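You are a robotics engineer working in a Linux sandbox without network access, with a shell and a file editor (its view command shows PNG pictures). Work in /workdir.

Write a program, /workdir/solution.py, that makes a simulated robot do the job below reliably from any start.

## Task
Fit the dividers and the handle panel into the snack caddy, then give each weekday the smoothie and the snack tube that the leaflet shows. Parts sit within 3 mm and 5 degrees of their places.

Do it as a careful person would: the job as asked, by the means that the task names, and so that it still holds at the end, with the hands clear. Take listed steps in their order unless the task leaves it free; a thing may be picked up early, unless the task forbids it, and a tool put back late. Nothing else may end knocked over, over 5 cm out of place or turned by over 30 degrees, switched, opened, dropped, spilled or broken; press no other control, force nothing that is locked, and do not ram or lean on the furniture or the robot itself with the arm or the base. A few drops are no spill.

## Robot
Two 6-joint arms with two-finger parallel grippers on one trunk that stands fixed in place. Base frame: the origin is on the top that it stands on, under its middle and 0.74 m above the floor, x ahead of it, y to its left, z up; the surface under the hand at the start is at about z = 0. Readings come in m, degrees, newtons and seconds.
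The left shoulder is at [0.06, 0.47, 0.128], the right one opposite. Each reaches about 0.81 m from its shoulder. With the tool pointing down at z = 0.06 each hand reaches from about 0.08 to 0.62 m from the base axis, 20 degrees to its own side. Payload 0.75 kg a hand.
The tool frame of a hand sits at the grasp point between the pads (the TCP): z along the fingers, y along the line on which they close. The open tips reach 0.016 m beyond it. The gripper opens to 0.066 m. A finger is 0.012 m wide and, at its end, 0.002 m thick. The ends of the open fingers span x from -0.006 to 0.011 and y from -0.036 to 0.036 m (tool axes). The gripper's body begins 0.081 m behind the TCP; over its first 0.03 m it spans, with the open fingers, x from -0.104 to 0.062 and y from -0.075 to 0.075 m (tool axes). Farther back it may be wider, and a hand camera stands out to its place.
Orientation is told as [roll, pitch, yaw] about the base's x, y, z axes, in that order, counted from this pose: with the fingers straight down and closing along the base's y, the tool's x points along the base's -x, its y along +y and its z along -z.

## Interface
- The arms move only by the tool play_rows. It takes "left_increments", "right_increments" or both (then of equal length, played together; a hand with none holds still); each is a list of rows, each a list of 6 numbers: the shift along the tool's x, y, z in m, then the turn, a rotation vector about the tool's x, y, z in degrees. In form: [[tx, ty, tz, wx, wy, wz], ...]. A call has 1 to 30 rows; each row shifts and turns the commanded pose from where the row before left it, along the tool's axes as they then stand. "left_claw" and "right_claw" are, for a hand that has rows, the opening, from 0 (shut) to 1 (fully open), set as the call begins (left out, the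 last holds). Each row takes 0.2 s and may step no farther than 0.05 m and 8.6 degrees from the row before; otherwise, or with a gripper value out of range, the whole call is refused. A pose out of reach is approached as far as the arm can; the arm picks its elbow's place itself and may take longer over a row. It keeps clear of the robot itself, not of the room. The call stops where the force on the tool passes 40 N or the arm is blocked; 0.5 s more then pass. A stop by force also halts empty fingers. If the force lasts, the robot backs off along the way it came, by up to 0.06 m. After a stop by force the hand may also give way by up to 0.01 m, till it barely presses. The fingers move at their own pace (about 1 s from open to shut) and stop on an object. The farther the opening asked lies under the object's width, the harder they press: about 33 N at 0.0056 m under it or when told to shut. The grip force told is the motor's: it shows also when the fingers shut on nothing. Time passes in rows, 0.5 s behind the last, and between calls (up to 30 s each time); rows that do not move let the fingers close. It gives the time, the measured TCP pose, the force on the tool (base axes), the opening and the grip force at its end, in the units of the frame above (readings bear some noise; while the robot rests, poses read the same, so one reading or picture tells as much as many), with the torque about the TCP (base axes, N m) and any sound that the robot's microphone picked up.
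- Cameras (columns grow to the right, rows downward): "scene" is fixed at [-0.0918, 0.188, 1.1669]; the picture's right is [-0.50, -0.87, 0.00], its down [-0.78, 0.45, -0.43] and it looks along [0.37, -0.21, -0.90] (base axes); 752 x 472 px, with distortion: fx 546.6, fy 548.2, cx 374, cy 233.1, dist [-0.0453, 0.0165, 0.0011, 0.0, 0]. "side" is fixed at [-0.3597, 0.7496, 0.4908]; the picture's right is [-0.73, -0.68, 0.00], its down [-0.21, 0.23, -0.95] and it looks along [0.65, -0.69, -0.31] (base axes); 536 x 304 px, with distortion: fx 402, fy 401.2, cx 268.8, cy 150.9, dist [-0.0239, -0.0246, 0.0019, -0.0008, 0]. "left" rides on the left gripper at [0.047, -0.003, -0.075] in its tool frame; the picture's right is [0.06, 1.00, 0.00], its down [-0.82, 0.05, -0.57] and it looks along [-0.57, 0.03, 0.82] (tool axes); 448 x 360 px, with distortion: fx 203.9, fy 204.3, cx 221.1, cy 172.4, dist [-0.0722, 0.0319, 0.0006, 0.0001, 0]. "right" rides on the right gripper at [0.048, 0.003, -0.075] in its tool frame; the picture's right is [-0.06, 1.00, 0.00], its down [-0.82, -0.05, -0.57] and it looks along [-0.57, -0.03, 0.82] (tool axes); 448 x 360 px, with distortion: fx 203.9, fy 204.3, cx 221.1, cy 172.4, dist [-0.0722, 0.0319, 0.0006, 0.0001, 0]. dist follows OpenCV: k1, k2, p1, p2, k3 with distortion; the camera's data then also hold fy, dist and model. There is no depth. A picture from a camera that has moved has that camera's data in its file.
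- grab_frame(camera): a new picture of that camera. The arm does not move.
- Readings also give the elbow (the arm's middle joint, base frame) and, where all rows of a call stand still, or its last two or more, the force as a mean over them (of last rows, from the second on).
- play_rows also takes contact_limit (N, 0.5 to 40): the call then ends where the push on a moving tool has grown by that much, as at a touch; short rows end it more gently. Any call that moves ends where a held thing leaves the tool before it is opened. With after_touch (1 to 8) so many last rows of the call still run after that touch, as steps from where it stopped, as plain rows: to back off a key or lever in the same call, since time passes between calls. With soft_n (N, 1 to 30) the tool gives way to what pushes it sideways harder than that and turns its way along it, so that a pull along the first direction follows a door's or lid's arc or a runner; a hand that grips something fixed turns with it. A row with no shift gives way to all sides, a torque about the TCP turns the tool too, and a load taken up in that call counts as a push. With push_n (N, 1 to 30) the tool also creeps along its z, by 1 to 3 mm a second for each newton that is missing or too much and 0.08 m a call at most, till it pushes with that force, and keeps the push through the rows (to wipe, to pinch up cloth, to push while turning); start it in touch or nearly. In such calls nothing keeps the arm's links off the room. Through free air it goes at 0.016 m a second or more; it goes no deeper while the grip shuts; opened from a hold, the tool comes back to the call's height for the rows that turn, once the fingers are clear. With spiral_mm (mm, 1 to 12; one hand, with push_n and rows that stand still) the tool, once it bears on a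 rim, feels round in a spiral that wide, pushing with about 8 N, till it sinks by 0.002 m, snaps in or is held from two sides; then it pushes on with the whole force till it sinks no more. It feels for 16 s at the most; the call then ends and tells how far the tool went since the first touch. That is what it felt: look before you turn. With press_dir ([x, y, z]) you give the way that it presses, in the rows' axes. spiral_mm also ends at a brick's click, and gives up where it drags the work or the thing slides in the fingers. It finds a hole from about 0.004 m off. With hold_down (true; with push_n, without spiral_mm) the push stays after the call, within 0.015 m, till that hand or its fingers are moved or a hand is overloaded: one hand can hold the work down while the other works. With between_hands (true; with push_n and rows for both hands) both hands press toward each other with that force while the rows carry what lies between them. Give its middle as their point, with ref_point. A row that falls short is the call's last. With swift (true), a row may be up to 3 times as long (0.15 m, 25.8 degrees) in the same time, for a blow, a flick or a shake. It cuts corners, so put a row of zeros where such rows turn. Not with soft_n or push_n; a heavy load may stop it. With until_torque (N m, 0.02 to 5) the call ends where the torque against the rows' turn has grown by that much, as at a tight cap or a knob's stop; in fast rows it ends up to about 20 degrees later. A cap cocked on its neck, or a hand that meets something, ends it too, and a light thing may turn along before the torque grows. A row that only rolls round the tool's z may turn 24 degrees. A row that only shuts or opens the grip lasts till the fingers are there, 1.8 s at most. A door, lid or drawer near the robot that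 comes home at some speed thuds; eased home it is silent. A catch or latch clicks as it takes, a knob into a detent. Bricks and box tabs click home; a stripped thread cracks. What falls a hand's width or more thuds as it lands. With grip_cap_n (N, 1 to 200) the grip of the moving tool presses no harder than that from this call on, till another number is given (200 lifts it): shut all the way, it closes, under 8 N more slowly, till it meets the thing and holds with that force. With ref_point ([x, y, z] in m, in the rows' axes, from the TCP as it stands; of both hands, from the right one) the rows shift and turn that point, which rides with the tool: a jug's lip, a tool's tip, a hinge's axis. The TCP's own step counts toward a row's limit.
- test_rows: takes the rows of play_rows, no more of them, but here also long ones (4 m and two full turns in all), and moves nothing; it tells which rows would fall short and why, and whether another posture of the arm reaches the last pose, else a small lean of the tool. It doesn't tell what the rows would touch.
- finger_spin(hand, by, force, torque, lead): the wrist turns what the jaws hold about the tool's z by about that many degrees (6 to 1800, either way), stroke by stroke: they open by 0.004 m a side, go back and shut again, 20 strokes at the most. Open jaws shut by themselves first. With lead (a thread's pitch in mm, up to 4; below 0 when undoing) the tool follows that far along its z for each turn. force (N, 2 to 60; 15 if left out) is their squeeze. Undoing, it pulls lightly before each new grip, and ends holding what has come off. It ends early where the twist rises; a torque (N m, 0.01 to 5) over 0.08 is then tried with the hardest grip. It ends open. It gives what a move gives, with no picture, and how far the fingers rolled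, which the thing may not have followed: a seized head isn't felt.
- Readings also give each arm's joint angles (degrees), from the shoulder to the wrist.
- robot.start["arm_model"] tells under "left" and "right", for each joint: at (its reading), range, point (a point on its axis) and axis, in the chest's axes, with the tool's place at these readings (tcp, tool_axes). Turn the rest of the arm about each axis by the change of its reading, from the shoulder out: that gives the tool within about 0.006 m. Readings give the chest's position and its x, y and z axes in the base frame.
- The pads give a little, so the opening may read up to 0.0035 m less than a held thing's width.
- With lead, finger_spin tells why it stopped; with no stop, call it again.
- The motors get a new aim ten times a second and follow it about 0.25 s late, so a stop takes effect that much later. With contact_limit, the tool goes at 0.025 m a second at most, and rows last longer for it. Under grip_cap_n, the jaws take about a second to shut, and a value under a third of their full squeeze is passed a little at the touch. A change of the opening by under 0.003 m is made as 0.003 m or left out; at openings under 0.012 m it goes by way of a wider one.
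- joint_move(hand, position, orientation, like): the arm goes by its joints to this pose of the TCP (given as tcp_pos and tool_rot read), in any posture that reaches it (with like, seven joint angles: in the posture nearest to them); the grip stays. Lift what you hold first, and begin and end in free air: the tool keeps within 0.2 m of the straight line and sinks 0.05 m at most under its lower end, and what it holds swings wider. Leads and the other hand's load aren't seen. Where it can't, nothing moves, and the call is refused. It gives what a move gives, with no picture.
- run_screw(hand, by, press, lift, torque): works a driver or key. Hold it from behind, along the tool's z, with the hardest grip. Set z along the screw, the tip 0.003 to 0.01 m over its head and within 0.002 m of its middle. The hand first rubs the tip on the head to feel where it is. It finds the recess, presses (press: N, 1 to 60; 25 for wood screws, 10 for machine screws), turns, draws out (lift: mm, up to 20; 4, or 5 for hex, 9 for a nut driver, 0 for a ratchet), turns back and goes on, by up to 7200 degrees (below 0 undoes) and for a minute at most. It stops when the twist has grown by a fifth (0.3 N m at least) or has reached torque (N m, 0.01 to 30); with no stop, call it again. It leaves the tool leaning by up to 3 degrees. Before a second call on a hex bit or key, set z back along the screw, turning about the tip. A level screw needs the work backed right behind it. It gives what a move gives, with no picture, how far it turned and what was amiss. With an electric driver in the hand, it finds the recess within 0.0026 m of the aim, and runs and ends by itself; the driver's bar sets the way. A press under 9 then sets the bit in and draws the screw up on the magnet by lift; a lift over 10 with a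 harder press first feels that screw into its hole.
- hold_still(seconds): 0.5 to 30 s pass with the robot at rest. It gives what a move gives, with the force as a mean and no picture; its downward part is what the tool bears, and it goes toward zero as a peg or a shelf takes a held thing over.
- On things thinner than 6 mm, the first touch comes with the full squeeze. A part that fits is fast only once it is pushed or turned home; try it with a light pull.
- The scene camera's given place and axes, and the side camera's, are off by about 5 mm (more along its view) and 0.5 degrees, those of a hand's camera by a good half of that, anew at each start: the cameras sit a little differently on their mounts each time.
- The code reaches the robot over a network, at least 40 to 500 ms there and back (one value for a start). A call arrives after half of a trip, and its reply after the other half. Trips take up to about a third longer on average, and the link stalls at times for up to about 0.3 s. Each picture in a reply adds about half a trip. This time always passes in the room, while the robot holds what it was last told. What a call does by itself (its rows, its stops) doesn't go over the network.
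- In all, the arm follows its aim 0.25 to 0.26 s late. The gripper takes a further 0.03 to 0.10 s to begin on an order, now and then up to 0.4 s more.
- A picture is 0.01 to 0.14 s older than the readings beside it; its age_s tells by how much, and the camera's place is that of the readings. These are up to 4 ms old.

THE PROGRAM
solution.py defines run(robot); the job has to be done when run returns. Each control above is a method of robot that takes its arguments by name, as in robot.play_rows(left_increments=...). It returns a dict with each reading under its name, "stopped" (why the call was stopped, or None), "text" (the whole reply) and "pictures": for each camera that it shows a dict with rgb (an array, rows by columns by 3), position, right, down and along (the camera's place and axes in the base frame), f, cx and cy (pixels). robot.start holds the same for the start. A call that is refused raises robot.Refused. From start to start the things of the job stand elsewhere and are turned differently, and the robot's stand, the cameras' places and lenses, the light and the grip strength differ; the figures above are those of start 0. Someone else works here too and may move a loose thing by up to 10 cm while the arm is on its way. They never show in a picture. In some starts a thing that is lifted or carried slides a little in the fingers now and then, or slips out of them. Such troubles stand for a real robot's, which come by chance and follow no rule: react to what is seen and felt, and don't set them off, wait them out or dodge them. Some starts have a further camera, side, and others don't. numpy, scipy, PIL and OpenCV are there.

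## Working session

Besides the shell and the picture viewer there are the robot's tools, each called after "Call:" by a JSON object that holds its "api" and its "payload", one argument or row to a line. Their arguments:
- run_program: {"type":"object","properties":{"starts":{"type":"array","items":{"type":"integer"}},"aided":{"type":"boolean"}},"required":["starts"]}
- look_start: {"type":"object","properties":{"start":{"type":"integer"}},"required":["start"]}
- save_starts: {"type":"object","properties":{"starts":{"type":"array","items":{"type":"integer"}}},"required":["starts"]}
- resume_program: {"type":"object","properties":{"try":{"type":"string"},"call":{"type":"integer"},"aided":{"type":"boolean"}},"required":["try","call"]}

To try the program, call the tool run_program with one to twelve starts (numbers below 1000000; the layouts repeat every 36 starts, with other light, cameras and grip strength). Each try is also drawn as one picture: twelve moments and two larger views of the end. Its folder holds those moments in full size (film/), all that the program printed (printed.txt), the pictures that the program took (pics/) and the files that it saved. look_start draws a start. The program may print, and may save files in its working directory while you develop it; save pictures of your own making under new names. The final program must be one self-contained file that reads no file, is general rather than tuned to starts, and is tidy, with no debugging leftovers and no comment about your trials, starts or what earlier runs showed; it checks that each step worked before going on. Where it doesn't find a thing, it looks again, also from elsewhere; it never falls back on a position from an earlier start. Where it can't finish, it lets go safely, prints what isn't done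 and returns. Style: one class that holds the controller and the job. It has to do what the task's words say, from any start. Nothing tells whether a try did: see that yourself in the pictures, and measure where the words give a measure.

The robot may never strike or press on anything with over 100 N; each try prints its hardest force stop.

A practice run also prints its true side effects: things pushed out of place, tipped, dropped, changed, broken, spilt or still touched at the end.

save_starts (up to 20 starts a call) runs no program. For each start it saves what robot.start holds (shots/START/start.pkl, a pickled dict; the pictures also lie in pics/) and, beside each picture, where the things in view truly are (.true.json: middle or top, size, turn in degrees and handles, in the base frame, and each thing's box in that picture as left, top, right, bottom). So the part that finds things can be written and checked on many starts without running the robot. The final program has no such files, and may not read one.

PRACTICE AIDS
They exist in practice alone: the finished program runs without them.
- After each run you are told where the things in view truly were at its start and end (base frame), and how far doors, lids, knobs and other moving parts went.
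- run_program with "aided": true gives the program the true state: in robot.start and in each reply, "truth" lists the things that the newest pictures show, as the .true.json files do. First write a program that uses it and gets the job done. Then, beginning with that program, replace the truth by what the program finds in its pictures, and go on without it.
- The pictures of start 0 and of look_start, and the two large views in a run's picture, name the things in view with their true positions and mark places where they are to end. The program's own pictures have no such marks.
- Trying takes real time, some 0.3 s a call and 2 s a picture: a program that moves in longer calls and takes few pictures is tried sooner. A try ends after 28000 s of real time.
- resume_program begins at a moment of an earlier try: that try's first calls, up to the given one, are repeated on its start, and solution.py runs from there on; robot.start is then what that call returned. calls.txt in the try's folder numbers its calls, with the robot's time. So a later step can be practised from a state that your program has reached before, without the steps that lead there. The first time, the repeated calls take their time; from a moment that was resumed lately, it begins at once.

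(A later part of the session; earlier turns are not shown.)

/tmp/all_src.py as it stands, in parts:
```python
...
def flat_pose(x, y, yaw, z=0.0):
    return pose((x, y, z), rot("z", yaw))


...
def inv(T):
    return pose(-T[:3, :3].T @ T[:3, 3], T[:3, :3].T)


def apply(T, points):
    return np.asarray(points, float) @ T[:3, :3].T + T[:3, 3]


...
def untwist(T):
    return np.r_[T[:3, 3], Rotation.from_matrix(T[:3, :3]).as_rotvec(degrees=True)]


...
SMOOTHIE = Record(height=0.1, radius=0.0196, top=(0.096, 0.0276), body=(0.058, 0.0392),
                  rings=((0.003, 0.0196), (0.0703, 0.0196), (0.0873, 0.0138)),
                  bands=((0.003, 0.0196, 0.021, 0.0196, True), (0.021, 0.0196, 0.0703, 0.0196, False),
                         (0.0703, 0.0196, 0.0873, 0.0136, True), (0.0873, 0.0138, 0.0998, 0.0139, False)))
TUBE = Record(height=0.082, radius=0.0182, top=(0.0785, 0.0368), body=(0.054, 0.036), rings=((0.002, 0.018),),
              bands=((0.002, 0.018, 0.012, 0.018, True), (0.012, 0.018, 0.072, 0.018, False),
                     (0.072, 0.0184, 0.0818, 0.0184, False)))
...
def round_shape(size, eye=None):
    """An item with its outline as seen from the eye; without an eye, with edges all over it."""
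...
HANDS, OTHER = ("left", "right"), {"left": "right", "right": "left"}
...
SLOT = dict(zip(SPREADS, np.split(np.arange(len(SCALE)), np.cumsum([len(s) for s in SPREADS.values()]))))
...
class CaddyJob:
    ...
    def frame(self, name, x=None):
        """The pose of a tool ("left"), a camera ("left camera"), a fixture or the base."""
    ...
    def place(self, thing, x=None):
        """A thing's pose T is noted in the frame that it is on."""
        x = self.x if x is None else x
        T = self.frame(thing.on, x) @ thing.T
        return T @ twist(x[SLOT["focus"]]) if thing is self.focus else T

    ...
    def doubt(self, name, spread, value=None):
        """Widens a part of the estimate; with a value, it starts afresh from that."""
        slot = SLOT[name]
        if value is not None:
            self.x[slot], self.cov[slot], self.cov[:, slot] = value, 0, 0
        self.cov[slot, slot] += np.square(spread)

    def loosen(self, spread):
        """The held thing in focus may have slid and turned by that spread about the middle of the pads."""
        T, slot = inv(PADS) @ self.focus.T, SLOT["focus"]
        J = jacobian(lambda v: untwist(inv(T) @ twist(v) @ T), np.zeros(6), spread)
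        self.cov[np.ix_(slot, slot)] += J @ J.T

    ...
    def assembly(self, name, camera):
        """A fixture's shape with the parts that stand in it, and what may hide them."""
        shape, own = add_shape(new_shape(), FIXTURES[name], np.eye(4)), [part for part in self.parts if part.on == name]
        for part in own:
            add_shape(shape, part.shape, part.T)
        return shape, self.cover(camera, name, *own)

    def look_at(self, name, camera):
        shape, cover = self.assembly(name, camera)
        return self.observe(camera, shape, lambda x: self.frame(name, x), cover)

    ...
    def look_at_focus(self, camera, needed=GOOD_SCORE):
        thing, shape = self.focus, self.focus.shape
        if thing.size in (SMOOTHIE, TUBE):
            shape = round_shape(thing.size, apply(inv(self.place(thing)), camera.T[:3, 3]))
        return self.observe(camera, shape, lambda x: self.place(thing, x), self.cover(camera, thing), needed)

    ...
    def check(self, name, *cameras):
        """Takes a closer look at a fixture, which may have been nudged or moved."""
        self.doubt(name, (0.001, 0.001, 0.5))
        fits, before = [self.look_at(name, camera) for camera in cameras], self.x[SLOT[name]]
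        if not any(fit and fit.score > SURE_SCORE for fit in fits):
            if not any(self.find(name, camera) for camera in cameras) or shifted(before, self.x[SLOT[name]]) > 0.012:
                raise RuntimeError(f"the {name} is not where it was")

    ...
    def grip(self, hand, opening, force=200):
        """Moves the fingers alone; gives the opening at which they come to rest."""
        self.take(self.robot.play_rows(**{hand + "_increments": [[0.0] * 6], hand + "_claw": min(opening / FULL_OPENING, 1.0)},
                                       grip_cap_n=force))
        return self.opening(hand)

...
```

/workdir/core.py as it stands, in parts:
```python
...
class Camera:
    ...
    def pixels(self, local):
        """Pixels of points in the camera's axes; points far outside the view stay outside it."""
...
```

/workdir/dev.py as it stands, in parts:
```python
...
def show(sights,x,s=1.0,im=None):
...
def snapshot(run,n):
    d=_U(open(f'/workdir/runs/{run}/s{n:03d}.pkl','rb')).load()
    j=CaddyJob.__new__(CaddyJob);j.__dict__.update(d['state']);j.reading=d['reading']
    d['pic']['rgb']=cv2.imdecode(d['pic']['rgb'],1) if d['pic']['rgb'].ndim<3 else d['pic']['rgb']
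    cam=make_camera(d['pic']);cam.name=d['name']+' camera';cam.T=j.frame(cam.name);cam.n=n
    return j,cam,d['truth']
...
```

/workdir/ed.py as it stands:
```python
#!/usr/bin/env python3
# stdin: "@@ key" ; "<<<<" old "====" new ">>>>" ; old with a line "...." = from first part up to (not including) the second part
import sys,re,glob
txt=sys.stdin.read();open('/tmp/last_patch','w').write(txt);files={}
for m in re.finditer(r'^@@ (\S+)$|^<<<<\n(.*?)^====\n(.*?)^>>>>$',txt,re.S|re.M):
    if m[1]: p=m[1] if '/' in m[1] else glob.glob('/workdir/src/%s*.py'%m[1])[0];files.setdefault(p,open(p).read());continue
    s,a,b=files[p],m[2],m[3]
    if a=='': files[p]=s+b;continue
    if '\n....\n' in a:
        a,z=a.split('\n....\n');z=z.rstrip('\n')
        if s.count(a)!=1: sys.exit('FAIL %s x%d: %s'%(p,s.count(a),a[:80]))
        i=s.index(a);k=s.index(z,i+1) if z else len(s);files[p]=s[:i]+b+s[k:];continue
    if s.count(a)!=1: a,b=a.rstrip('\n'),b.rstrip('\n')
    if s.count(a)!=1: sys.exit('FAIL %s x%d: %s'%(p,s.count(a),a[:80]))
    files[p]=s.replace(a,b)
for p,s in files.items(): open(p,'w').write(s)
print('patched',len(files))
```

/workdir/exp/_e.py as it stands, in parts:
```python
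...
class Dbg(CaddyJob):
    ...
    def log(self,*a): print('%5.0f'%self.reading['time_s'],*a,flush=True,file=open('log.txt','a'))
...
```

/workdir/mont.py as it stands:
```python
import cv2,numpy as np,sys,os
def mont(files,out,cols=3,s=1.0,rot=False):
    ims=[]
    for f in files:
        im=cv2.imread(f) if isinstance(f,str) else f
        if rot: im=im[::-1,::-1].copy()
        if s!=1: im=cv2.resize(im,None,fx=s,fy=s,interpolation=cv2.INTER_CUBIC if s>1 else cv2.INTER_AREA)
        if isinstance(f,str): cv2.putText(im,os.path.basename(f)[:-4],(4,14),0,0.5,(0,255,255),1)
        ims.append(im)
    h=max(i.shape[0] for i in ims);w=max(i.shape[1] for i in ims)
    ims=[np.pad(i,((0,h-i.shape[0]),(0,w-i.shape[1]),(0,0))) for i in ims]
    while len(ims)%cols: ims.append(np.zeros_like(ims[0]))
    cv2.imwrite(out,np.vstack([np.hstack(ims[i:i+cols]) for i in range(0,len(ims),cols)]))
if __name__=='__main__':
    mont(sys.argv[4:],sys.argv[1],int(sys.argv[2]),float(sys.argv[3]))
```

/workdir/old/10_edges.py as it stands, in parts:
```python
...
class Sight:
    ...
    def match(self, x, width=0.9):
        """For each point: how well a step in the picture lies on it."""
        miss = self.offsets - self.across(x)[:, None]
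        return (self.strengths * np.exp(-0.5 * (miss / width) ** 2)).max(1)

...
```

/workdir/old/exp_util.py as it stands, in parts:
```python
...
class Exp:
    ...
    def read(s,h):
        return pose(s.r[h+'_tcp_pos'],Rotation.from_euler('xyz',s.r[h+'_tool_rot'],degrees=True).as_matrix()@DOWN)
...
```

```bash
cd /workdir; grep -h -o -E 'grip \w+ \[ *0 +14\] -> [0-9.]+ [0-9.]+' runs/01[689]_*/log.txt | awk '{printf "%.3f %d\n",$(NF-1),$NF}' | sort | uniq -c | sort -k2 | tr '\n' ';'
```

```text
      1 0.000 1;      1 0.000 11;      1 0.000 13;      1 0.000 14;      1 0.000 16;      1 0.000 19;      2 0.000 21;      1 0.000 25;      1 0.000 5;      2 0.000 7;      1 0.000 8;      8 0.027 11;     49 0.027 12;     23 0.027 13;      5 0.027 14;      1 0.028 12;      1 0.035 11;      7 0.035 12;      1 0.035 13;     17 0.036 11;     52 0.036 12;     15 0.036 13;      3 0.036 14;      8 0.038 11;     22 0.038 12;     12 0.038 13;      1 0.038 14;
```

```bash
cd /workdir && cp -r src old/src_ctx6a && cat > t51.py <<'E'
exec(open("dev.py").read())
import copy,re
from scipy.spatial import cKDTree
base=sample_edges;CROWD=False
def sample_edges(sight,x,spacing=4.0):
    base(sight,x,spacing)
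    if CROWD and len(sight.pixels): sight.weights=sight.weights/cKDTree(sight.pixels).query_ball_point(sight.pixels,0.45*spacing,return_length=True)
rng=np.random.default_rng(int(sys.argv[1]));rows=[]
runs=[r for r in sorted(glob.glob('runs/01[689]_*'))]
cases=[]
for r in runs:
    for l in open(r+'/log.txt'):
        m=re.match(r' *\d+ +obs (\d+) (\w+) +e(\d+)',l)
        if m and int(m[3])>8: cases.append((r[5:],int(m[1]),m[2],int(m[3])))
cases=sorted(set(cases));t0=time.time()
extra=[('019_start39',15,'left',66),('019_start39',16,'left',66)] if sys.argv[1]=='0' else []
for run,n,camname,e in extra+[cases[i] for i in rng.permutation(len(cases))]:
    if time.time()-t0>420: break
    res=[]
    for CROWD in (False,True):
        j,cam,tr=snapshot(run,n)
        what=None
        for name in ('caddy','rack'):
            if name in j.found and len(j.assembly(name,cam)[0].edges)==e: what=name
        if what:
            j.doubt(what,(.001,.001,.5));f=j.look_at(what,cam);P=j.frame(what)
        elif j.focus is not None and j.focus.on in HANDS:
            what=j.focus.name.split()[-1];j.loosen((0.002, 0.0001, 0.002, 0.1, 3, 0.1));f=j.look_at_focus(cam);P=j.place(j.focus)
        else: break
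        res.append((f and f.score or 0,f and f.support or 0,inv(j.frame(cam.name))@P))
    if len(res)==2: rows.append((run,n,camname[0]=='s',what,*res[0][:2],*res[1][:2],untwist(inv(res[0][2])@res[1][2])))
pickle.dump(rows,open('/tmp/reg%s.pkl'%sys.argv[1],'wb'))
E
(python3 t51.py 0 & sleep 3; python3 t51.py 1; wait); cat > t52.py <<'E'
import pickle,numpy as np
np.set_printoptions(precision=2,suppress=True,linewidth=200)
R=pickle.load(open('/tmp/reg0.pkl','rb'))+pickle.load(open('/tmp/reg1.pkl','rb'))
for key in sorted({r[2:4] for r in R}):
    S=[r for r in R if r[2:4]==key];a=np.array([r[4:8] for r in S]);d=np.array([np.linalg.norm(r[8][:3])*1e3 for r in S])
    print(key,len(S),'old',np.percentile(a[:,0],[2,10,50]),'new',np.percentile(a[:,2],[2,10,50]),'sup',np.percentile(a[:,1],[2,50]).round(),np.percentile(a[:,3],[2,50]).round(),'d',np.percentile(d,[50,90,99]))
for r in R:
    if np.linalg.norm(r[8][:3])>0.0015 or (r[4]>0)!=(r[6]>0): print(r[:4],np.array(r[4:8]),r[8][:3]*1e3,r[8][3:])
E
python3 t52.py
```

```text
(False, 'caddy') 1727 old [0.56 0.62 0.71] new [0.58 0.63 0.72] sup [107. 291.] [ 98. 265.] d [0.04 0.14 1.15]
(False, 'divider') 550 old [0.51 0.66 0.76] new [0.52 0.66 0.76] sup [14. 48.] [14. 45.] d [0.11 0.64 4.86]
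(False, 'panel') 144 old [0.56 0.62 0.72] new [0.56 0.62 0.71] sup [ 76. 152.] [ 64. 119.] d [ 0.23  4.94 14.28]
(False, 'rack') 190 old [0.   0.62 0.73] new [0.   0.61 0.74] sup [  0. 247.] [  0. 202.] d [0.05 0.31 3.89]
(False, 'smoothie') 311 old [0.61 0.67 0.75] new [0.61 0.66 0.75] sup [61. 83.] [55. 78.] d [0.1  0.24 3.86]
(False, 'tube') 288 old [0.66 0.73 0.82] new [0.66 0.72 0.82] sup [50. 68.] [50. 63.] d [0.07 0.56 6.77]
(True, 'caddy') 37 old [0.57 0.59 0.68] new [0.57 0.6  0.69] sup [168. 233.] [114. 178.] d [0.09 0.22 0.22]
(True, 'rack') 7 old [0.6  0.6  0.61] new [0.6  0.61 0.61] sup [207. 209.] [177. 178.] d [0.18 0.19 0.2 ]
('019_start39', 15, False, 'caddy') [  0.51 207.73   0.8  213.37] [ -3.15 -13.87  15.06] [-2.02  0.04 -0.24]
('019_start39', 16, False, 'caddy') [  0.56 247.18   0.     0.  ] [ 1.89  3.26 -0.22] [ 1.48 -0.72  1.19]
('018_start35', 81, False, 'panel') [  0.53 100.12   0.59  64.4 ] [ 4.5  -0.47 -1.39] [-0.2  -1.   -0.51]
('016_start1', 122, False, 'tube') [ 0.76 62.51  0.68 52.12] [ 0.09  0.17 -1.78] [0.12 1.41 0.01]
('016_start22', 64, False, 'rack') [  0.64 153.1    0.59  70.58] [-2.43  2.87 -1.32] [-0.09  0.53 -1.1 ]
('018_start22', 77, False, 'caddy') [  0.63 534.52   0.64 414.01] [-0.71  0.44  1.7 ] [ 0.1   0.85 -0.13]
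('019_start63', 33, False, 'divider') [  0.79 108.59   0.75  88.2 ] [-4.04 -0.07  1.34] [-0.05  1.84  0.11]
('016_start22', 56, False, 'divider') [ 0.66 92.45  0.69 76.03] [ 2.71  0.11 -0.57] [ 0.1  -0.8  -0.06]
('016_start13', 80, False, 'panel') [ 0.63 91.29  0.64 83.7 ] [3.23 3.   2.42] [ 0.26 -1.21  0.92]
('016_start0', 48, False, 'divider') [ 0.68 23.68  0.67 21.8 ] [-1.68 -0.2   0.21] [-0.05  0.33  0.02]
('018_start21', 117, False, 'tube') [ 0.73 66.53  0.73 60.26] [ 2.47 -0.26  0.84] [-0.26 -2.99  0.01]
('016_start13', 141, False, 'tube') [ 0.81 91.77  0.75 81.98] [ 1.9   0.09 -0.98] [ 0.11 -2.46  0.01]
('019_start60', 123, False, 'tube') [ 0.89 64.61  0.71 53.54] [-8.02  0.03 -0.28] [0.01 5.59 0.01]
('016_start34', 93, False, 'panel') [  0.85 159.32   0.79  83.97] [ 3.46 -0.02 -0.93] [-0.03 -2.48  0.05]
('016_start22', 121, False, 'caddy') [  0.59 423.42   0.65 326.38] [ 0.37 -2.39 -0.5 ] [-0.74 -0.28 -0.83]
('016_start7', 18, False, 'divider') [  0.76 103.72   0.81  88.79] [ 2.99 -0.02 -0.69] [-0.11 -0.95 -0.07]
('018_start10', 18, False, 'divider') [ 0.76 98.22  0.7  91.33] [-0.84 -0.08  3.59] [ 0.18 -1.27 -0.11]
('019_start60', 126, False, 'tube') [ 0.89 61.38  0.86 58.02] [-3.91  0.01  0.69] [0.01 2.78 0.  ]
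('019_start60', 127, False, 'tube') [ 0.83 54.08  0.83 51.52] [ 6.11 -0.04 -0.43] [-0.03 -4.42 -0.01]
('019_start42', 71, False, 'panel') [  0.62 106.71   0.65  96.38] [-0.88 -1.44  0.71] [-0.36  0.3   0.26]
('016_start34', 85, False, 'panel') [  0.85 161.83   0.83 102.63] [ 4.85  0.06 -1.42] [-0.02 -1.06 -0.27]
('018_start22', 119, False, 'smoothie') [ 0.68 66.37  0.73 64.3 ] [-2.1   0.15 -0.32] [0.08 1.38 0.  ]
('019_start45', 107, False, 'tube') [ 0.87 58.02  0.88 54.27] [ 6.74 -0.02 -0.57] [-0.01 -4.82  0.01]
('019_start59', 62, False, 'divider') [ 0.86 86.48  0.86 82.5 ] [ 1.53  0.   -0.11] [-0.   -1.27 -0.01]
('016_start1', 75, False, 'caddy') [  0.     0.     0.73 361.55] [-0.75  0.38  0.49] [ 0.04  0.11 -0.11]
('019_start42', 140, False, 'caddy') [  0.64 314.9    0.     0.  ] [-0.14 -0.99 -0.52] [-0.81  0.12 -0.04]
('016_start22', 106, False, 'caddy') [  0.57 504.15   0.62 372.68] [ 0.11 -1.62  0.03] [-0.45 -0.15  0.47]
('016_start1', 33, False, 'divider') [ 0.67 39.42  0.68 37.19] [ 1.17 -0.77  1.82] [-0.26 -0.86  0.08]
('016_start0', 119, False, 'tube') [ 0.79 70.94  0.75 62.77] [ 1.78 -0.   -0.42] [-0.   -0.97  0.  ]
('019_start59', 122, False, 'tube') [ 0.71 65.03  0.64 57.78] [ 1.77  0.   -0.43] [-0.05 -0.97 -0.  ]
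('016_start7', 75, False, 'panel') [  0.79 135.18   0.77 103.26] [-3.87 -0.07 -1.05] [-0.03  1.73  0.08]
('016_start1', 20, False, 'divider') [  0.76 112.4    0.78  97.48] [-1.19  0.04 -3.16] [-0.07  2.62  0.08]
('018_start21', 125, False, 'tube') [ 0.65 62.46  0.68 64.55] [-1.77 -0.03  0.37] [-0.01  1.07  0.01]
('019_start60', 110, False, 'caddy') [  0.68 461.     0.     0.  ] [-0.31  0.78  0.14] [0.63 0.04 0.01]
('018_start21', 34, False, 'divider') [  0.8  117.13   0.81  90.58] [ 4.26 -0.07 -1.44] [-0.12 -1.54 -0.06]
('018_start22', 23, False, 'divider') [ 0.67 87.89  0.68 72.71] [ 3.74 -0.01 -0.78] [-0.07 -2.63 -0.12]
('018_start14', 104, False, 'tube') [ 0.77 75.88  0.8  75.27] [ 3.72  0.4  -1.34] [ 0.18 -1.29 -0.01]
('016_start22', 68, False, 'panel') [  0.81 160.44   0.7   76.48] [8.41 0.2  3.81] [ 0.19 -4.23 -0.39]
('016_start7', 78, False, 'panel') [  0.76 101.51   0.75  82.39] [7.73 0.19 3.75] [ 0.14 -3.99 -0.21]
('016_start34', 71, False, 'divider') [ 0.84 44.68  0.83 32.58] [ 5.7  -0.01 -0.61] [ 0.03 -2.76  0.05]
('016_start22', 79, False, 'smoothie') [ 0.68 69.02  0.69 62.33] [-3.72 -0.01 -1.25] [-0.01  2.77  0.  ]
('018_start21', 68, False, 'panel') [  0.78 150.2    0.81  85.54] [7.82 0.3  3.46] [ 0.19 -3.9  -0.16]
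('019_start45', 112, False, 'tube') [ 0.79 70.21  0.72 58.62] [ 2.42 -0.16 -0.78] [-0.17 -1.11  0.01]
('016_start34', 63, False, 'divider') [  0.78 102.1    0.75  78.41] [-0.81 -0.11  3.51] [ 0.01 -2.33 -0.11]
('016_start1', 123, False, 'tube') [ 0.73 61.96  0.7  54.31] [ 2.7   0.4  -0.94] [ 0.23 -1.48 -0.01]
('016_start34', 71, False, 'caddy') [ 0.    0.    0.55 94.65] [-1.91 -1.03 -0.26] [ 0.02 -0.13 -0.15]
('019_start63', 21, False, 'divider') [  0.76 102.15   0.78  81.46] [ 0.73 -0.04 -3.42] [-0.17  2.09  0.  ]
('016_start34', 90, False, 'panel') [  0.85 161.83   0.79  85.93] [ 4.23 -0.04 -1.19] [-0.04 -2.02 -0.06]
('019_start63', 49, False, 'divider') [ 0.81 20.21  0.78 17.05] [ 3.28  0.65 -0.27] [0.15 0.34 0.02]
('019_start60', 124, False, 'tube') [ 0.87 62.32  0.88 55.58] [-2.41  0.    0.38] [-0.    1.73 -0.  ]
('019_start59', 69, False, 'panel') [ 0.6  94.86  0.71 50.19] [-15.73   1.99  -6.28] [0.87 5.13 0.25]
('018_start32', 125, False, 'tube') [ 0.75 72.59  0.7  62.49] [ 2.8  -0.25 -0.41] [-0.14 -1.39  0.01]
('016_start0', 37, False, 'divider') [ 0.8  71.36  0.8  69.89] [ 1.36  0.   -0.88] [-0.   -0.06 -0.  ]
('019_start45', 85, False, 'smoothie') [ 0.71 66.8   0.72 59.19] [-4.54 -0.01 -1.36] [ 0.02  3.32 -0.02]
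('018_start21', 60, False, 'divider') [ 0.51 17.34  0.56 20.11] [ 3.85  3.05 -1.02] [ 0.78 -3.69 -0.06]
('016_start34', 69, False, 'divider') [ 0.83 12.42  0.    0.  ] [ 0.02 -0.1   0.63] [-0.05 -0.8   0.03]
('019_start63', 149, False, 'caddy') [  0.64 296.53   0.68 294.13] [ 0.74 -0.14 -2.04] [ 0.25 -0.41  0.05]
('016_start1', 75, False, 'caddy') [  0.     0.     0.73 361.55] [-0.75  0.38  0.49] [ 0.04  0.11 -0.11]
('016_start7', 18, False, 'divider') [  0.76 103.72   0.81  88.79] [ 2.99 -0.02 -0.69] [-0.11 -0.95 -0.07]
('016_start1', 33, False, 'divider') [ 0.67 39.42  0.68 37.19] [ 1.17 -0.77  1.82] [-0.26 -0.86  0.08]
('016_start34', 56, False, 'divider') [  0.76 104.63   0.77  80.29] [ 0.55 -0.   -2.97] [-0.06  1.95  0.02]
('019_start63', 33, False, 'divider') [  0.79 108.59   0.75  88.2 ] [-4.04 -0.07  1.34] [-0.05  1.84  0.11]
('016_start1', 122, False, 'tube') [ 0.76 62.51  0.68 52.12] [ 0.09  0.17 -1.78] [0.12 1.41 0.01]
('019_start39', 16, False, 'caddy') [  0.56 247.18   0.     0.  ] [ 1.89  3.26 -0.22] [ 1.48 -0.72  1.19]
('016_start22', 25, False, 'divider') [ 0.73 78.04  0.78 74.57] [-2.96  0.02 -2.62] [-0.03  2.74  0.04]
('019_start59', 124, False, 'tube') [ 0.66 60.77  0.63 51.96] [ 2.78  0.25 -0.83] [ 0.18 -1.41  0.  ]
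('019_start42', 71, False, 'panel') [  0.62 106.71   0.65  96.38] [-0.88 -1.44  0.71] [-0.36  0.3   0.26]
('019_start45', 33, False, 'divider') [  0.76 116.84   0.79  98.05] [-1.34 -0.01 -4.16] [-0.08  2.54  0.02]
('016_start34', 152, False, 'tube') [ 0.77 83.55  0.74 73.56] [ 1.74 -0.05 -0.37] [-0.03 -0.91  0.  ]
('019_start42', 140, False, 'caddy') [  0.64 314.9    0.     0.  ] [-0.14 -0.99 -0.52] [-0.81  0.12 -0.04]
('019_start60', 124, False, 'tube') [ 0.87 62.32  0.88 55.58] [-2.41  0.    0.38] [-0.    1.73 -0.  ]
('018_start22', 78, False, 'caddy') [  0.63 495.02   0.     0.  ] [ 0.37 -1.94 -1.38] [-0.4  -0.49  0.04]
('016_start34', 85, False, 'panel') [  0.85 161.83   0.83 102.63] [ 4.85  0.06 -1.42] [-0.02 -1.06 -0.27]
('016_start1', 20, False, 'divider') [  0.76 112.4    0.78  97.48] [-1.19  0.04 -3.16] [-0.07  2.62  0.08]
('019_start60', 123, False, 'tube') [ 0.89 64.61  0.71 53.54] [-8.02  0.03 -0.28] [0.01 5.59 0.01]
('019_start63', 15, False, 'caddy') [  0.56 217.98   0.76 185.4 ] [-1.62 -7.46  7.33] [-0.45 -0.03  0.04]
('016_start22', 68, False, 'panel') [  0.81 160.44   0.7   76.48] [8.41 0.2  3.81] [ 0.19 -4.23 -0.39]
('018_start21', 68, False, 'panel') [  0.78 150.2    0.81  85.54] [7.82 0.3  3.46] [ 0.19 -3.9  -0.16]
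('016_start7', 58, False, 'divider') [ 0.54 36.06  0.53 27.03] [-1.72 -1.46 -2.89] [-0.42  1.71  0.21]
('016_start34', 71, False, 'divider') [ 0.84 44.68  0.83 32.58] [ 5.7  -0.01 -0.61] [ 0.03 -2.76  0.05]
('016_start1', 61, False, 'divider') [ 0.7  79.51  0.74 69.99] [ 0.54  0.05 -2.35] [-0.04  0.43 -0.01]
('018_start35', 35, False, 'divider') [ 0.67 78.08  0.59 72.79] [-4.11 -0.19  4.02] [-0.1  -0.96  0.08]
('019_start42', 59, False, 'divider') [ 0.57 14.74  0.58 18.69] [-4.81 -0.08  1.88] [-0.    4.6  -0.06]
('018_start21', 94, False, 'smoothie') [ 0.73 72.64  0.65 61.94] [-3.09  0.16 -1.17] [0.11 2.59 0.01]
('018_start14', 104, False, 'tube') [ 0.77 75.88  0.8  75.27] [ 3.72  0.4  -1.34] [ 0.18 -1.29 -0.01]
('019_start45', 85, False, 'smoothie') [ 0.71 66.8   0.72 59.19] [-4.54 -0.01 -1.36] [ 0.02  3.32 -0.02]
('016_start34', 93, False, 'panel') [  0.85 159.32   0.79  83.97] [ 3.46 -0.02 -0.93] [-0.03 -2.48  0.05]
('019_start60', 43, False, 'divider') [ 0.67 99.89  0.69 77.1 ] [ 0.89 -0.07 -3.81] [-0.15  1.38  0.03]
('018_start32', 125, False, 'tube') [ 0.75 72.59  0.7  62.49] [ 2.8  -0.25 -0.41] [-0.14 -1.39  0.01]
('019_start39', 15, False, 'caddy') [  0.51 207.73   0.8  213.37] [ -3.15 -13.87  15.06] [-2.02  0.04 -0.24]
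('018_start22', 119, False, 'smoothie') [ 0.68 66.37  0.73 64.3 ] [-2.1   0.15 -0.32] [0.08 1.38 0.  ]
('018_start22', 66, False, 'panel') [  0.73 144.97   0.72  74.22] [ 7.55  2.32 -2.21] [ 0.95 -1.66 -0.09]
('019_start45', 112, False, 'tube') [ 0.79 70.21  0.72 58.62] [ 2.42 -0.16 -0.78] [-0.17 -1.11  0.01]
('016_start22', 65, False, 'rack') [ 0.    0.    0.7  84.52] [-3.13  2.16 -0.8 ] [ 0.01  0.57 -0.6 ]
('018_start22', 23, False, 'divider') [ 0.67 87.89  0.68 72.71] [ 3.74 -0.01 -0.78] [-0.07 -2.63 -0.12]
('016_start13', 141, False, 'tube') [ 0.81 91.77  0.75 81.98] [ 1.9   0.09 -0.98] [ 0.11 -2.46  0.01]
('016_start22', 64, False, 'rack') [  0.64 153.1    0.59  70.58] [-2.43  2.87 -1.32] [-0.09  0.53 -1.1 ]
('019_start45', 72, False, 'panel') [  0.78 123.34   0.73  73.56] [ 6.27 -0.08  3.18] [ 0.01 -3.32 -0.22]
('016_start13', 80, False, 'panel') [ 0.63 91.29  0.64 83.7 ] [3.23 3.   2.42] [ 0.26 -1.21  0.92]
('018_start22', 77, False, 'caddy') [  0.63 534.52   0.64 414.01] [-0.71  0.44  1.7 ] [ 0.1   0.85 -0.13]
('016_start7', 32, False, 'divider') [  0.78 102.43   0.77  91.84] [-2.25 -0.06  0.31] [-0.06  0.82  0.07]
('018_start21', 60, False, 'divider') [ 0.51 17.34  0.56 20.11] [ 3.85  3.05 -1.02] [ 0.78 -3.69 -0.06]
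('016_start0', 48, False, 'divider') [ 0.68 23.68  0.67 21.8 ] [-1.68 -0.2   0.21] [-0.05  0.33  0.02]
('018_start21', 34, False, 'divider') [  0.8  117.13   0.81  90.58] [ 4.26 -0.07 -1.44] [-0.12 -1.54 -0.06]
('016_start22', 56, False, 'divider') [ 0.66 92.45  0.69 76.03] [ 2.71  0.11 -0.57] [ 0.1  -0.8  -0.06]
('019_start60', 72, False, 'panel') [  0.86 154.46   0.79  69.67] [10.    1.61 -3.1 ] [ 0.52 -2.19  0.08]
('019_start59', 140, False, 'caddy') [  0.55 200.31   0.6  212.25] [ 1.07  0.02 -1.61] [ 0.31 -0.85  0.19]
('018_start21', 73, False, 'panel') [  0.81 126.76   0.81  78.95] [8.38 1.03 3.24] [ 0.31 -4.01  0.62]
('016_start0', 37, False, 'divider') [ 0.8  71.36  0.8  69.89] [ 1.36  0.   -0.88] [-0.   -0.06 -0.  ]
('019_start63', 149, False, 'caddy') [  0.64 296.53   0.68 294.13] [ 0.74 -0.14 -2.04] [ 0.25 -0.41  0.05]
('019_start60', 126, False, 'tube') [ 0.89 61.38  0.86 58.02] [-3.91  0.01  0.69] [0.01 2.78 0.  ]
('016_start22', 48, False, 'divider') [ 0.6  22.16  0.56 19.66] [-3.98  2.01  1.46] [ 0.51  4.39 -0.03]
('019_start45', 107, False, 'tube') [ 0.87 58.02  0.88 54.27] [ 6.74 -0.02 -0.57] [-0.01 -4.82  0.01]
('016_start1', 73, False, 'panel') [ 0.72 92.22  0.7  91.27] [-1.12 -0.96  0.38] [-0.41  0.53 -0.01]
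('016_start22', 123, False, 'smoothie') [ 0.63 65.3   0.65 59.54] [-8.19  0.02 -0.62] [-0.    5.37 -0.01]
('019_start59', 69, False, 'panel') [ 0.6  94.86  0.71 50.19] [-15.73   1.99  -6.28] [0.87 5.13 0.25]
('016_start34', 71, False, 'caddy') [ 0.    0.    0.55 94.65] [-1.91 -1.03 -0.26] [ 0.02 -0.13 -0.15]
('016_start34', 90, False, 'panel') [  0.85 161.83   0.79  85.93] [ 4.23 -0.04 -1.19] [-0.04 -2.02 -0.06]
('018_start14', 34, False, 'divider') [  0.73 106.06   0.79  83.18] [ 2.45 -0.03 -0.55] [ 0.   -0.74 -0.09]
('018_start22', 18, False, 'divider') [  0.71 107.21   0.7   89.33] [-2.55 -0.08  0.34] [-0.07  1.96  0.08]
('018_start10', 73, False, 'panel') [ 0.    0.    0.66 88.57] [ 1.94  0.95 -0.55] [ 0.37 -0.16 -0.14]
```

```bash
cd /workdir && ./ed.py <<'E'
@@ 00
<<<<
from scipy.spatial import ConvexHull
====
from scipy.spatial import ConvexHull, KDTree
>>>>
@@ 10
<<<<
def make_sight(camera, shape, place, cover=None, weight=1.0):
====
def make_sight(camera, shape, place, cover=None):
>>>>
<<<<
cover=cover, weight=weight)
====
cover=cover)
>>>>
<<<<
    """Spreads points over the edges that the camera sees."""
====
    """Spreads points over the edges that the camera sees; edges that fall on one line share its weight."""
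>>>>
<<<<
    sight.weights = e[:, 9] * sight.weight
====
    sight.weights = e[:, 9] / KDTree(sight.pixels).query_ball_point(sight.pixels, 0.45 * spacing, return_length=True)
>>>>
E
cat > t53.py <<'E'
exec(open("dev.py").read())
import re,collections
print(KDTree(np.zeros((0,2))).query_ball_point(np.zeros((0,2)),1.8,return_length=True))
rows=[]
for r in sorted(glob.glob('runs/01[689]_*'))[int(sys.argv[1])::2]:
    L=open(r+'/log.txt').read().split('\n');k=0
    for i,l in enumerate(L):
        if 'MOVE' in l: k=0
        if ' foot ' in l:
            k+=1;m=re.match(r' *\d+ +obs (\d+)',L[i-1])
            if k>2 or not m: continue
            j,cam,tr=snapshot(r[5:],int(m[1]));it=j.focus
            cad=[t for t in tr if 'caddy' in t['name']];ts=[t for t in tr if t['name']==it.name and t['centre'][2]>0.08]
            if not cad or not ts: continue
            C=inv(flat_pose(*cad[0]['centre'][:2],cad[0]['yaw']));true=apply(C,ts[0]['centre'])
            def err():
                P=inv(j.frame('caddy'))@j.place(it);return (apply(P,(0,0,it.size.height/2))-true)@P[:3,:3]
            try: j.check('caddy',cam)
            except RuntimeError: continue
            e0=err();f=j.look_at_focus(cam);e1=err()
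            rows.append((r[5:],int(m[1]),k,it.name.split()[1],it.hold.grip.lean,e0,e1,ts[0]['tilt']))
pickle.dump(rows,open('/tmp/it%s.pkl'%sys.argv[1],'wb'))
E
(python3 t53.py 0 & sleep 3; python3 t53.py 1; wait); cat > t54.py <<'E'
import pickle,numpy as np
np.set_printoptions(precision=1,suppress=True,linewidth=200)
R=pickle.load(open('/tmp/it0.pkl','rb'))+pickle.load(open('/tmp/it1.pkl','rb'))
for key in sorted({r[3:5] for r in R}):
    S=[r for r in R if r[3:5]==key and r[2]==1];a=np.array([r[5] for r in S])*1e3;b=np.array([r[6] for r in S])*1e3;c=np.array([r[6] for r in R if r[3:5]==key and r[2]==2])*1e3
    print(key,len(S),'before',a.mean(0),a.std(0),'after',b.mean(0),b.std(0),'2nd x %.1f %.1f'%(c.mean(0)[0],c.std(0)[0]),'tilt',np.percentile([r[7] for r in S],[50,100]))
E
python3 t54.py
```

```text
patched 2
[]
[]
('smoothie', -20) 1 before [1.4 0.6 5. ] [0. 0. 0.] after [-1.6  0.7 -0.3] [0. 0. 0.] 2nd x -2.0 0.0 tilt [1. 1.]
('smoothie', -10) 28 before [-0.4 -0.1  0.9] [0.7 0.9 1.2] after [-0.7 -0.1 -0.1] [0.8 0.9 0.6] 2nd x -0.8 1.0 tilt [1. 1.]
('smoothie', 0) 31 before [-0.7  0.2  1.3] [0.8 0.7 1. ] after [-0.8  0.1  0.5] [0.6 0.6 0.9] 2nd x -0.8 0.6 tilt [0. 1.]
('smoothie', 10) 19 before [-1.2  0.2  1.3] [0.8 0.8 1.5] after [-0.8  0.2  0.5] [0.7 0.7 0.7] 2nd x -0.7 0.7 tilt [0. 1.]
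('smoothie', 20) 5 before [-0.7  0.8  1.1] [0.9 0.6 1. ] after [-0.3  0.8  0.2] [0.6 0.5 0.3] 2nd x -0.3 0.1 tilt [1. 1.]
('tube', -30) 1 before [ 0.5 -0.1 -0.3] [0. 0. 0.] after [ 0.5 -0.1  1.1] [0. 0. 0.] 2nd x 0.8 0.0 tilt [0. 0.]
('tube', -20) 18 before [-0.4  0.  -0. ] [2.5 0.9 0.9] after [-0.8  0.   0.6] [2.7 0.9 1.2] 2nd x -1.1 2.7 tilt [ 1. 19.]
('tube', -10) 10 before [ 0.1 -0.7 -0.6] [0.5 0.6 0.9] after [-0.5 -0.7 -0. ] [0.8 0.6 1.2] 2nd x -0.6 0.5 tilt [1. 1.]
('tube', 0) 9 before [ 0.1 -0.  -0.7] [0.8 0.8 1. ] after [-0.9 -0.  -0.2] [0.7 0.7 0.7] 2nd x -0.6 0.9 tilt [1. 1.]
('tube', 10) 29 before [-0.6  0.2  0.2] [0.8 0.7 0.9] after [-1.6  0.2  0.8] [0.8 0.7 0.7] 2nd x -1.9 0.7 tilt [1. 2.]
('tube', 20) 17 before [-0.4  0.1  0.1] [0.8 0.8 1.4] after [-1.2  0.1  0.6] [1.1 0.6 1. ] 2nd x -1.1 1.2 tilt [0. 1.]
```

```bash
cd /workdir && cat > t55.py <<'E'
exec(open("dev.py").read())
R=pickle.load(open('/tmp/it0.pkl','rb'))+pickle.load(open('/tmp/it1.pkl','rb'))
S=[r for r in R if r[3]=='tube' and r[4] in(10,20) and r[2]==1 and r[6][0]<-.0015][::4][:3]
ims=[]
for r in S:
    j,cam,tr=snapshot(r[0],r[1]);it=j.focus;j.check('caddy',cam);print(r[:2],r[4],r[5]*1e3,r[6]*1e3)
    j.loosen((0,0,0,0,0,0));sl=SLOT['focus'];j.cov[sl[4]]*=.1;j.cov[:,sl[4]]*=.1;j.cov[sl[0]]*=.3;j.cov[:,sl[0]]*=.3
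    sh=round_shape(it.size,apply(inv(j.place(it)),cam.T[:3,3]))
    s=make_sight(cam,sh,lambda z: inv(j.frame(cam.name))@j.place(it),j.cover(cam,it))
    im=show([s],np.zeros(6),4.0);p=s.pixels.mean(0)*4
    x,y=int(p[0]-230),int(max(p[1]-250,0));ims.append(im[y:y+640,x:x+460])
cv2.imwrite('v/a.png',np.hstack(ims))
E
python3 t55.py
```

```text
('016_start0', 113) 10 [-0.959 -0.665 -0.991] [-1.956  0.151  0.309]
('016_start34', 156) 10 [-1.258  0.599  0.619] [-2.233  0.844  1.711]
('018_start21', 135) 10 [-1.531 -0.478 -0.094] [-1.996 -0.043  0.868]
```

View /workdir/v/a.png

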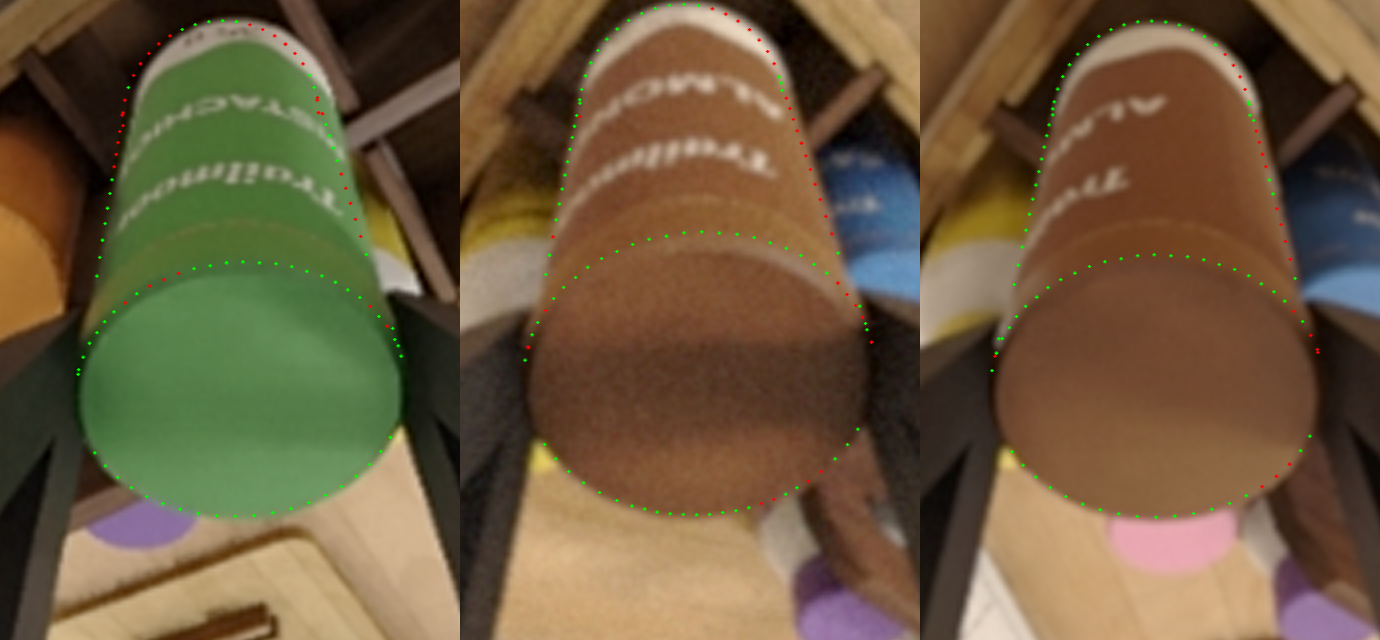

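```bash
cd /workdir && cat > t56.py <<'E'
exec(open("dev.py").read())
import copy
R=pickle.load(open('/tmp/it0.pkl','rb'))+pickle.load(open('/tmp/it1.pkl','rb'))
kind=sys.argv[1]
S=[r for r in R if r[3]==kind and r[2]==1 and r[7]<3 and r[4]>-15];J=[]
for r in S:
    j,cam,tr=snapshot(r[0],r[1]);it=j.focus;j.check('caddy',cam);P=inv(j.frame('caddy'))@j.place(it)
    true=apply(P,np.array((0,0,it.size.height/2))-r[5]);J.append((j,cam,true,r[4],j.x.copy(),j.cov.copy()))
size=TUBE if kind=='tube' else SMOOTHIE
def test(name,**kw):
    out=[]
    for j,cam,true,lean,x,cov in J:
        j.x,j.cov=x.copy(),cov.copy();it=j.focus;it.size=size;old=dict(size.__dict__);size.__dict__.update(kw)
        f=j.look_at_focus(cam);size.__dict__.update(old);P=inv(j.frame('caddy'))@j.place(it)
        out.append((lean,f.score if f else 0,*((apply(P,(0,0,it.size.height/2))-true)@P[:3,:3]*1e3)))
    o=np.array(out);print(name,'score %.3f'%o[:,1].mean(),[(l,round(o[o[:,0]==l,2].mean(),1)) for l in(-10,0,10,20)],'rms',np.sqrt((o[:,2:]**2).mean(0)).round(2),flush=True)
if kind=='tube':
  def v(z0=.002,r0=.018,zt=.0818,rt=.0184): return dict(rings=((z0,r0),),bands=((z0,r0,.012,r0,True),(.012,r0,.072,r0,False),(.072,rt,zt,rt,False)))
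  for kw in ({},dict(z0=0.),dict(z0=-.002),dict(z0=0.,rt=.018),dict(z0=0.,rt=.0187),dict(z0=0.,r0=.0184),dict(z0=0.,r0=.0177)): test(kw,**v(**kw))
else:
  def v(z0=.003,r0=.0196,zs=.0703,zn=.0873,rt=.0138): return dict(rings=((z0,r0),(zs,r0),(zn,rt)),bands=((z0,r0,.021,r0,True),(.021,r0,zs,r0,False),(zs,r0,zn,.0136,True),(zn,rt,.0998,rt+.0001,False)))
  for kw in ({},dict(z0=.001),dict(zs=.069),dict(zs=.0715),dict(rt=.0141),dict(rt=.0135),dict(r0=.0193)): test(kw,**v(**kw))
E
(python3 t56.py tube > /tmp/a.txt 2>&1 & sleep 3; python3 t56.py smoothie > /tmp/b.txt 2>&1; wait); cat /tmp/a.txt /tmp/b.txt | sed 's/np.float64//g'
```

```text
{} score 0.790 [(-10, (-0.5)), (0, (-0.9)), (10, (-1.6)), (20, (-1.2))] rms [1.54 0.72 1.07]
{'z0': 0.0} score 0.780 [(-10, (-0.5)), (0, (-0.8)), (10, (-1.7)), (20, (-0.8))] rms [1.59 0.73 1.03]
{'z0': -0.002} score 0.778 [(-10, (-0.5)), (0, (-0.8)), (10, (-1.8)), (20, (-0.6))] rms [1.69 0.74 1.12]
{'z0': 0.0, 'rt': 0.018} score 0.786 [(-10, (-0.7)), (0, (-1.1)), (10, (-1.8)), (20, (-1.3))] rms [1.71 0.72 1.58]
{'z0': 0.0, 'rt': 0.0187} score 0.764 [(-10, (-0.3)), (0, (-0.7)), (10, (-1.5)), (20, (-0.4))] rms [1.57 0.73 1.15]
{'z0': 0.0, 'r0': 0.0184} score 0.814 [(-10, (-0.2)), (0, (-0.3)), (10, (-0.5)), (20, (-0.1))] rms [0.94 0.71 0.9 ]
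{'z0': 0.0, 'r0': 0.0177} score 0.759 [(-10, (-0.7)), (0, (-1.3)), (10, (-2.4)), (20, (-1.6))] rms [2.24 0.74 1.24]
{} score 0.766 [(-10, (-0.7)), (0, (-0.8)), (10, (-0.8)), (20, (-0.3))] rms [1.02 0.76 0.85]
{'z0': 0.001} score 0.761 [(-10, (-0.8)), (0, (-0.7)), (10, (-0.7)), (20, (-0.1))] rms [1.   0.77 0.91]
{'zs': 0.069} score 0.734 [(-10, (-0.7)), (0, (-0.7)), (10, (-0.5)), (20, (0.4))] rms [1.03 0.76 1.1 ]
{'zs': 0.0715} score 0.770 [(-10, (-0.8)), (0, (-1.1)), (10, (-1.2)), (20, (-0.8))] rms [1.28 0.77 0.96]
{'rt': 0.0141} score 0.736 [(-10, (-1.1)), (0, (-0.9)), (10, (-0.8)), (20, (-0.2))] rms [1.27 0.78 1.6 ]
{'rt': 0.0135} score 0.759 [(-10, (-0.7)), (0, (-0.9)), (10, (-1.0)), (20, (-0.3))] rms [1.04 0.76 1.49]
{'r0': 0.0193} score 0.733 [(-10, (-1.5)), (0, (-1.4)), (10, (-1.4)), (20, (-0.9))] rms [1.61 0.76 1.07]
```

```bash
cd /workdir && sed -i 's/^  for kw in ({},dict(z0=0.).*: test/  for kw in (dict(z0=0.,r0=.0185),dict(z0=0.001,r0=.0185,rt=.0185),dict(z0=0.,r0=.0187),dict(z0=0.002,r0=.0186,rt=.0183),dict(z0=0.,r0=.0187,rt=.0187)): test/; s/^  for kw in ({},dict(z0=.001).*: test/  for kw in (dict(r0=.0198),dict(r0=.0198,zs=.071),dict(r0=.02,zs=.071),dict(r0=.0199,zs=.0705,z0=.002),dict(r0=.0198,zs=.071,zn=.0865)): test/' t56.py; (python3 t56.py tube > /tmp/a.txt 2>&1 & sleep 3; python3 t56.py smoothie > /tmp/b.txt 2>&1; wait); cat /tmp/a.txt /tmp/b.txt | sed 's/np.float64//g'
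```

```text
{'z0': 0.0, 'r0': 0.0185} score 0.821 [(-10, (-0.1)), (0, (-0.2)), (10, (-0.3)), (20, (0.2))] rms [0.89 0.71 0.91]
{'z0': 0.001, 'r0': 0.0185, 'rt': 0.0185} score 0.829 [(-10, (-0.1)), (0, (-0.1)), (10, (-0.3)), (20, (0.1))] rms [0.9  0.7  0.96]
{'z0': 0.0, 'r0': 0.0187} score 0.832 [(-10, (0.1)), (0, (0.0)), (10, (0.0)), (20, (0.6))] rms [0.93 0.71 0.98]
{'z0': 0.002, 'r0': 0.0186, 'rt': 0.0183} score 0.837 [(-10, (-0.1)), (0, (-0.1)), (10, (-0.4)), (20, (0.1))] rms [0.9  0.7  0.94]
{'z0': 0.0, 'r0': 0.0187, 'rt': 0.0187} score 0.829 [(-10, (0.2)), (0, (0.3)), (10, (0.3)), (20, (0.8))] rms [0.99 0.71 1.38]
{'r0': 0.0198} score 0.778 [(-10, (-0.4)), (0, (-0.5)), (10, (-0.5)), (20, (0.0))] rms [0.74 0.76 0.77]
{'r0': 0.0198, 'zs': 0.071} score 0.789 [(-10, (-0.5)), (0, (-0.6)), (10, (-0.7)), (20, (-0.2))] rms [0.83 0.76 0.81]
{'r0': 0.02, 'zs': 0.071} score 0.791 [(-10, (-0.2)), (0, (-0.3)), (10, (-0.3)), (20, (0.1))] rms [0.64 0.76 0.76]
{'r0': 0.0199, 'zs': 0.0705, 'z0': 0.002} score 0.784 [(-10, (-0.3)), (0, (-0.3)), (10, (-0.3)), (20, (0.2))] rms [0.66 0.76 0.75]
{'r0': 0.0198, 'zs': 0.071, 'zn': 0.0865} score 0.778 [(-10, (-0.5)), (0, (-0.7)), (10, (-0.7)), (20, (-0.1))] rms [0.98 0.77 0.87]
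```

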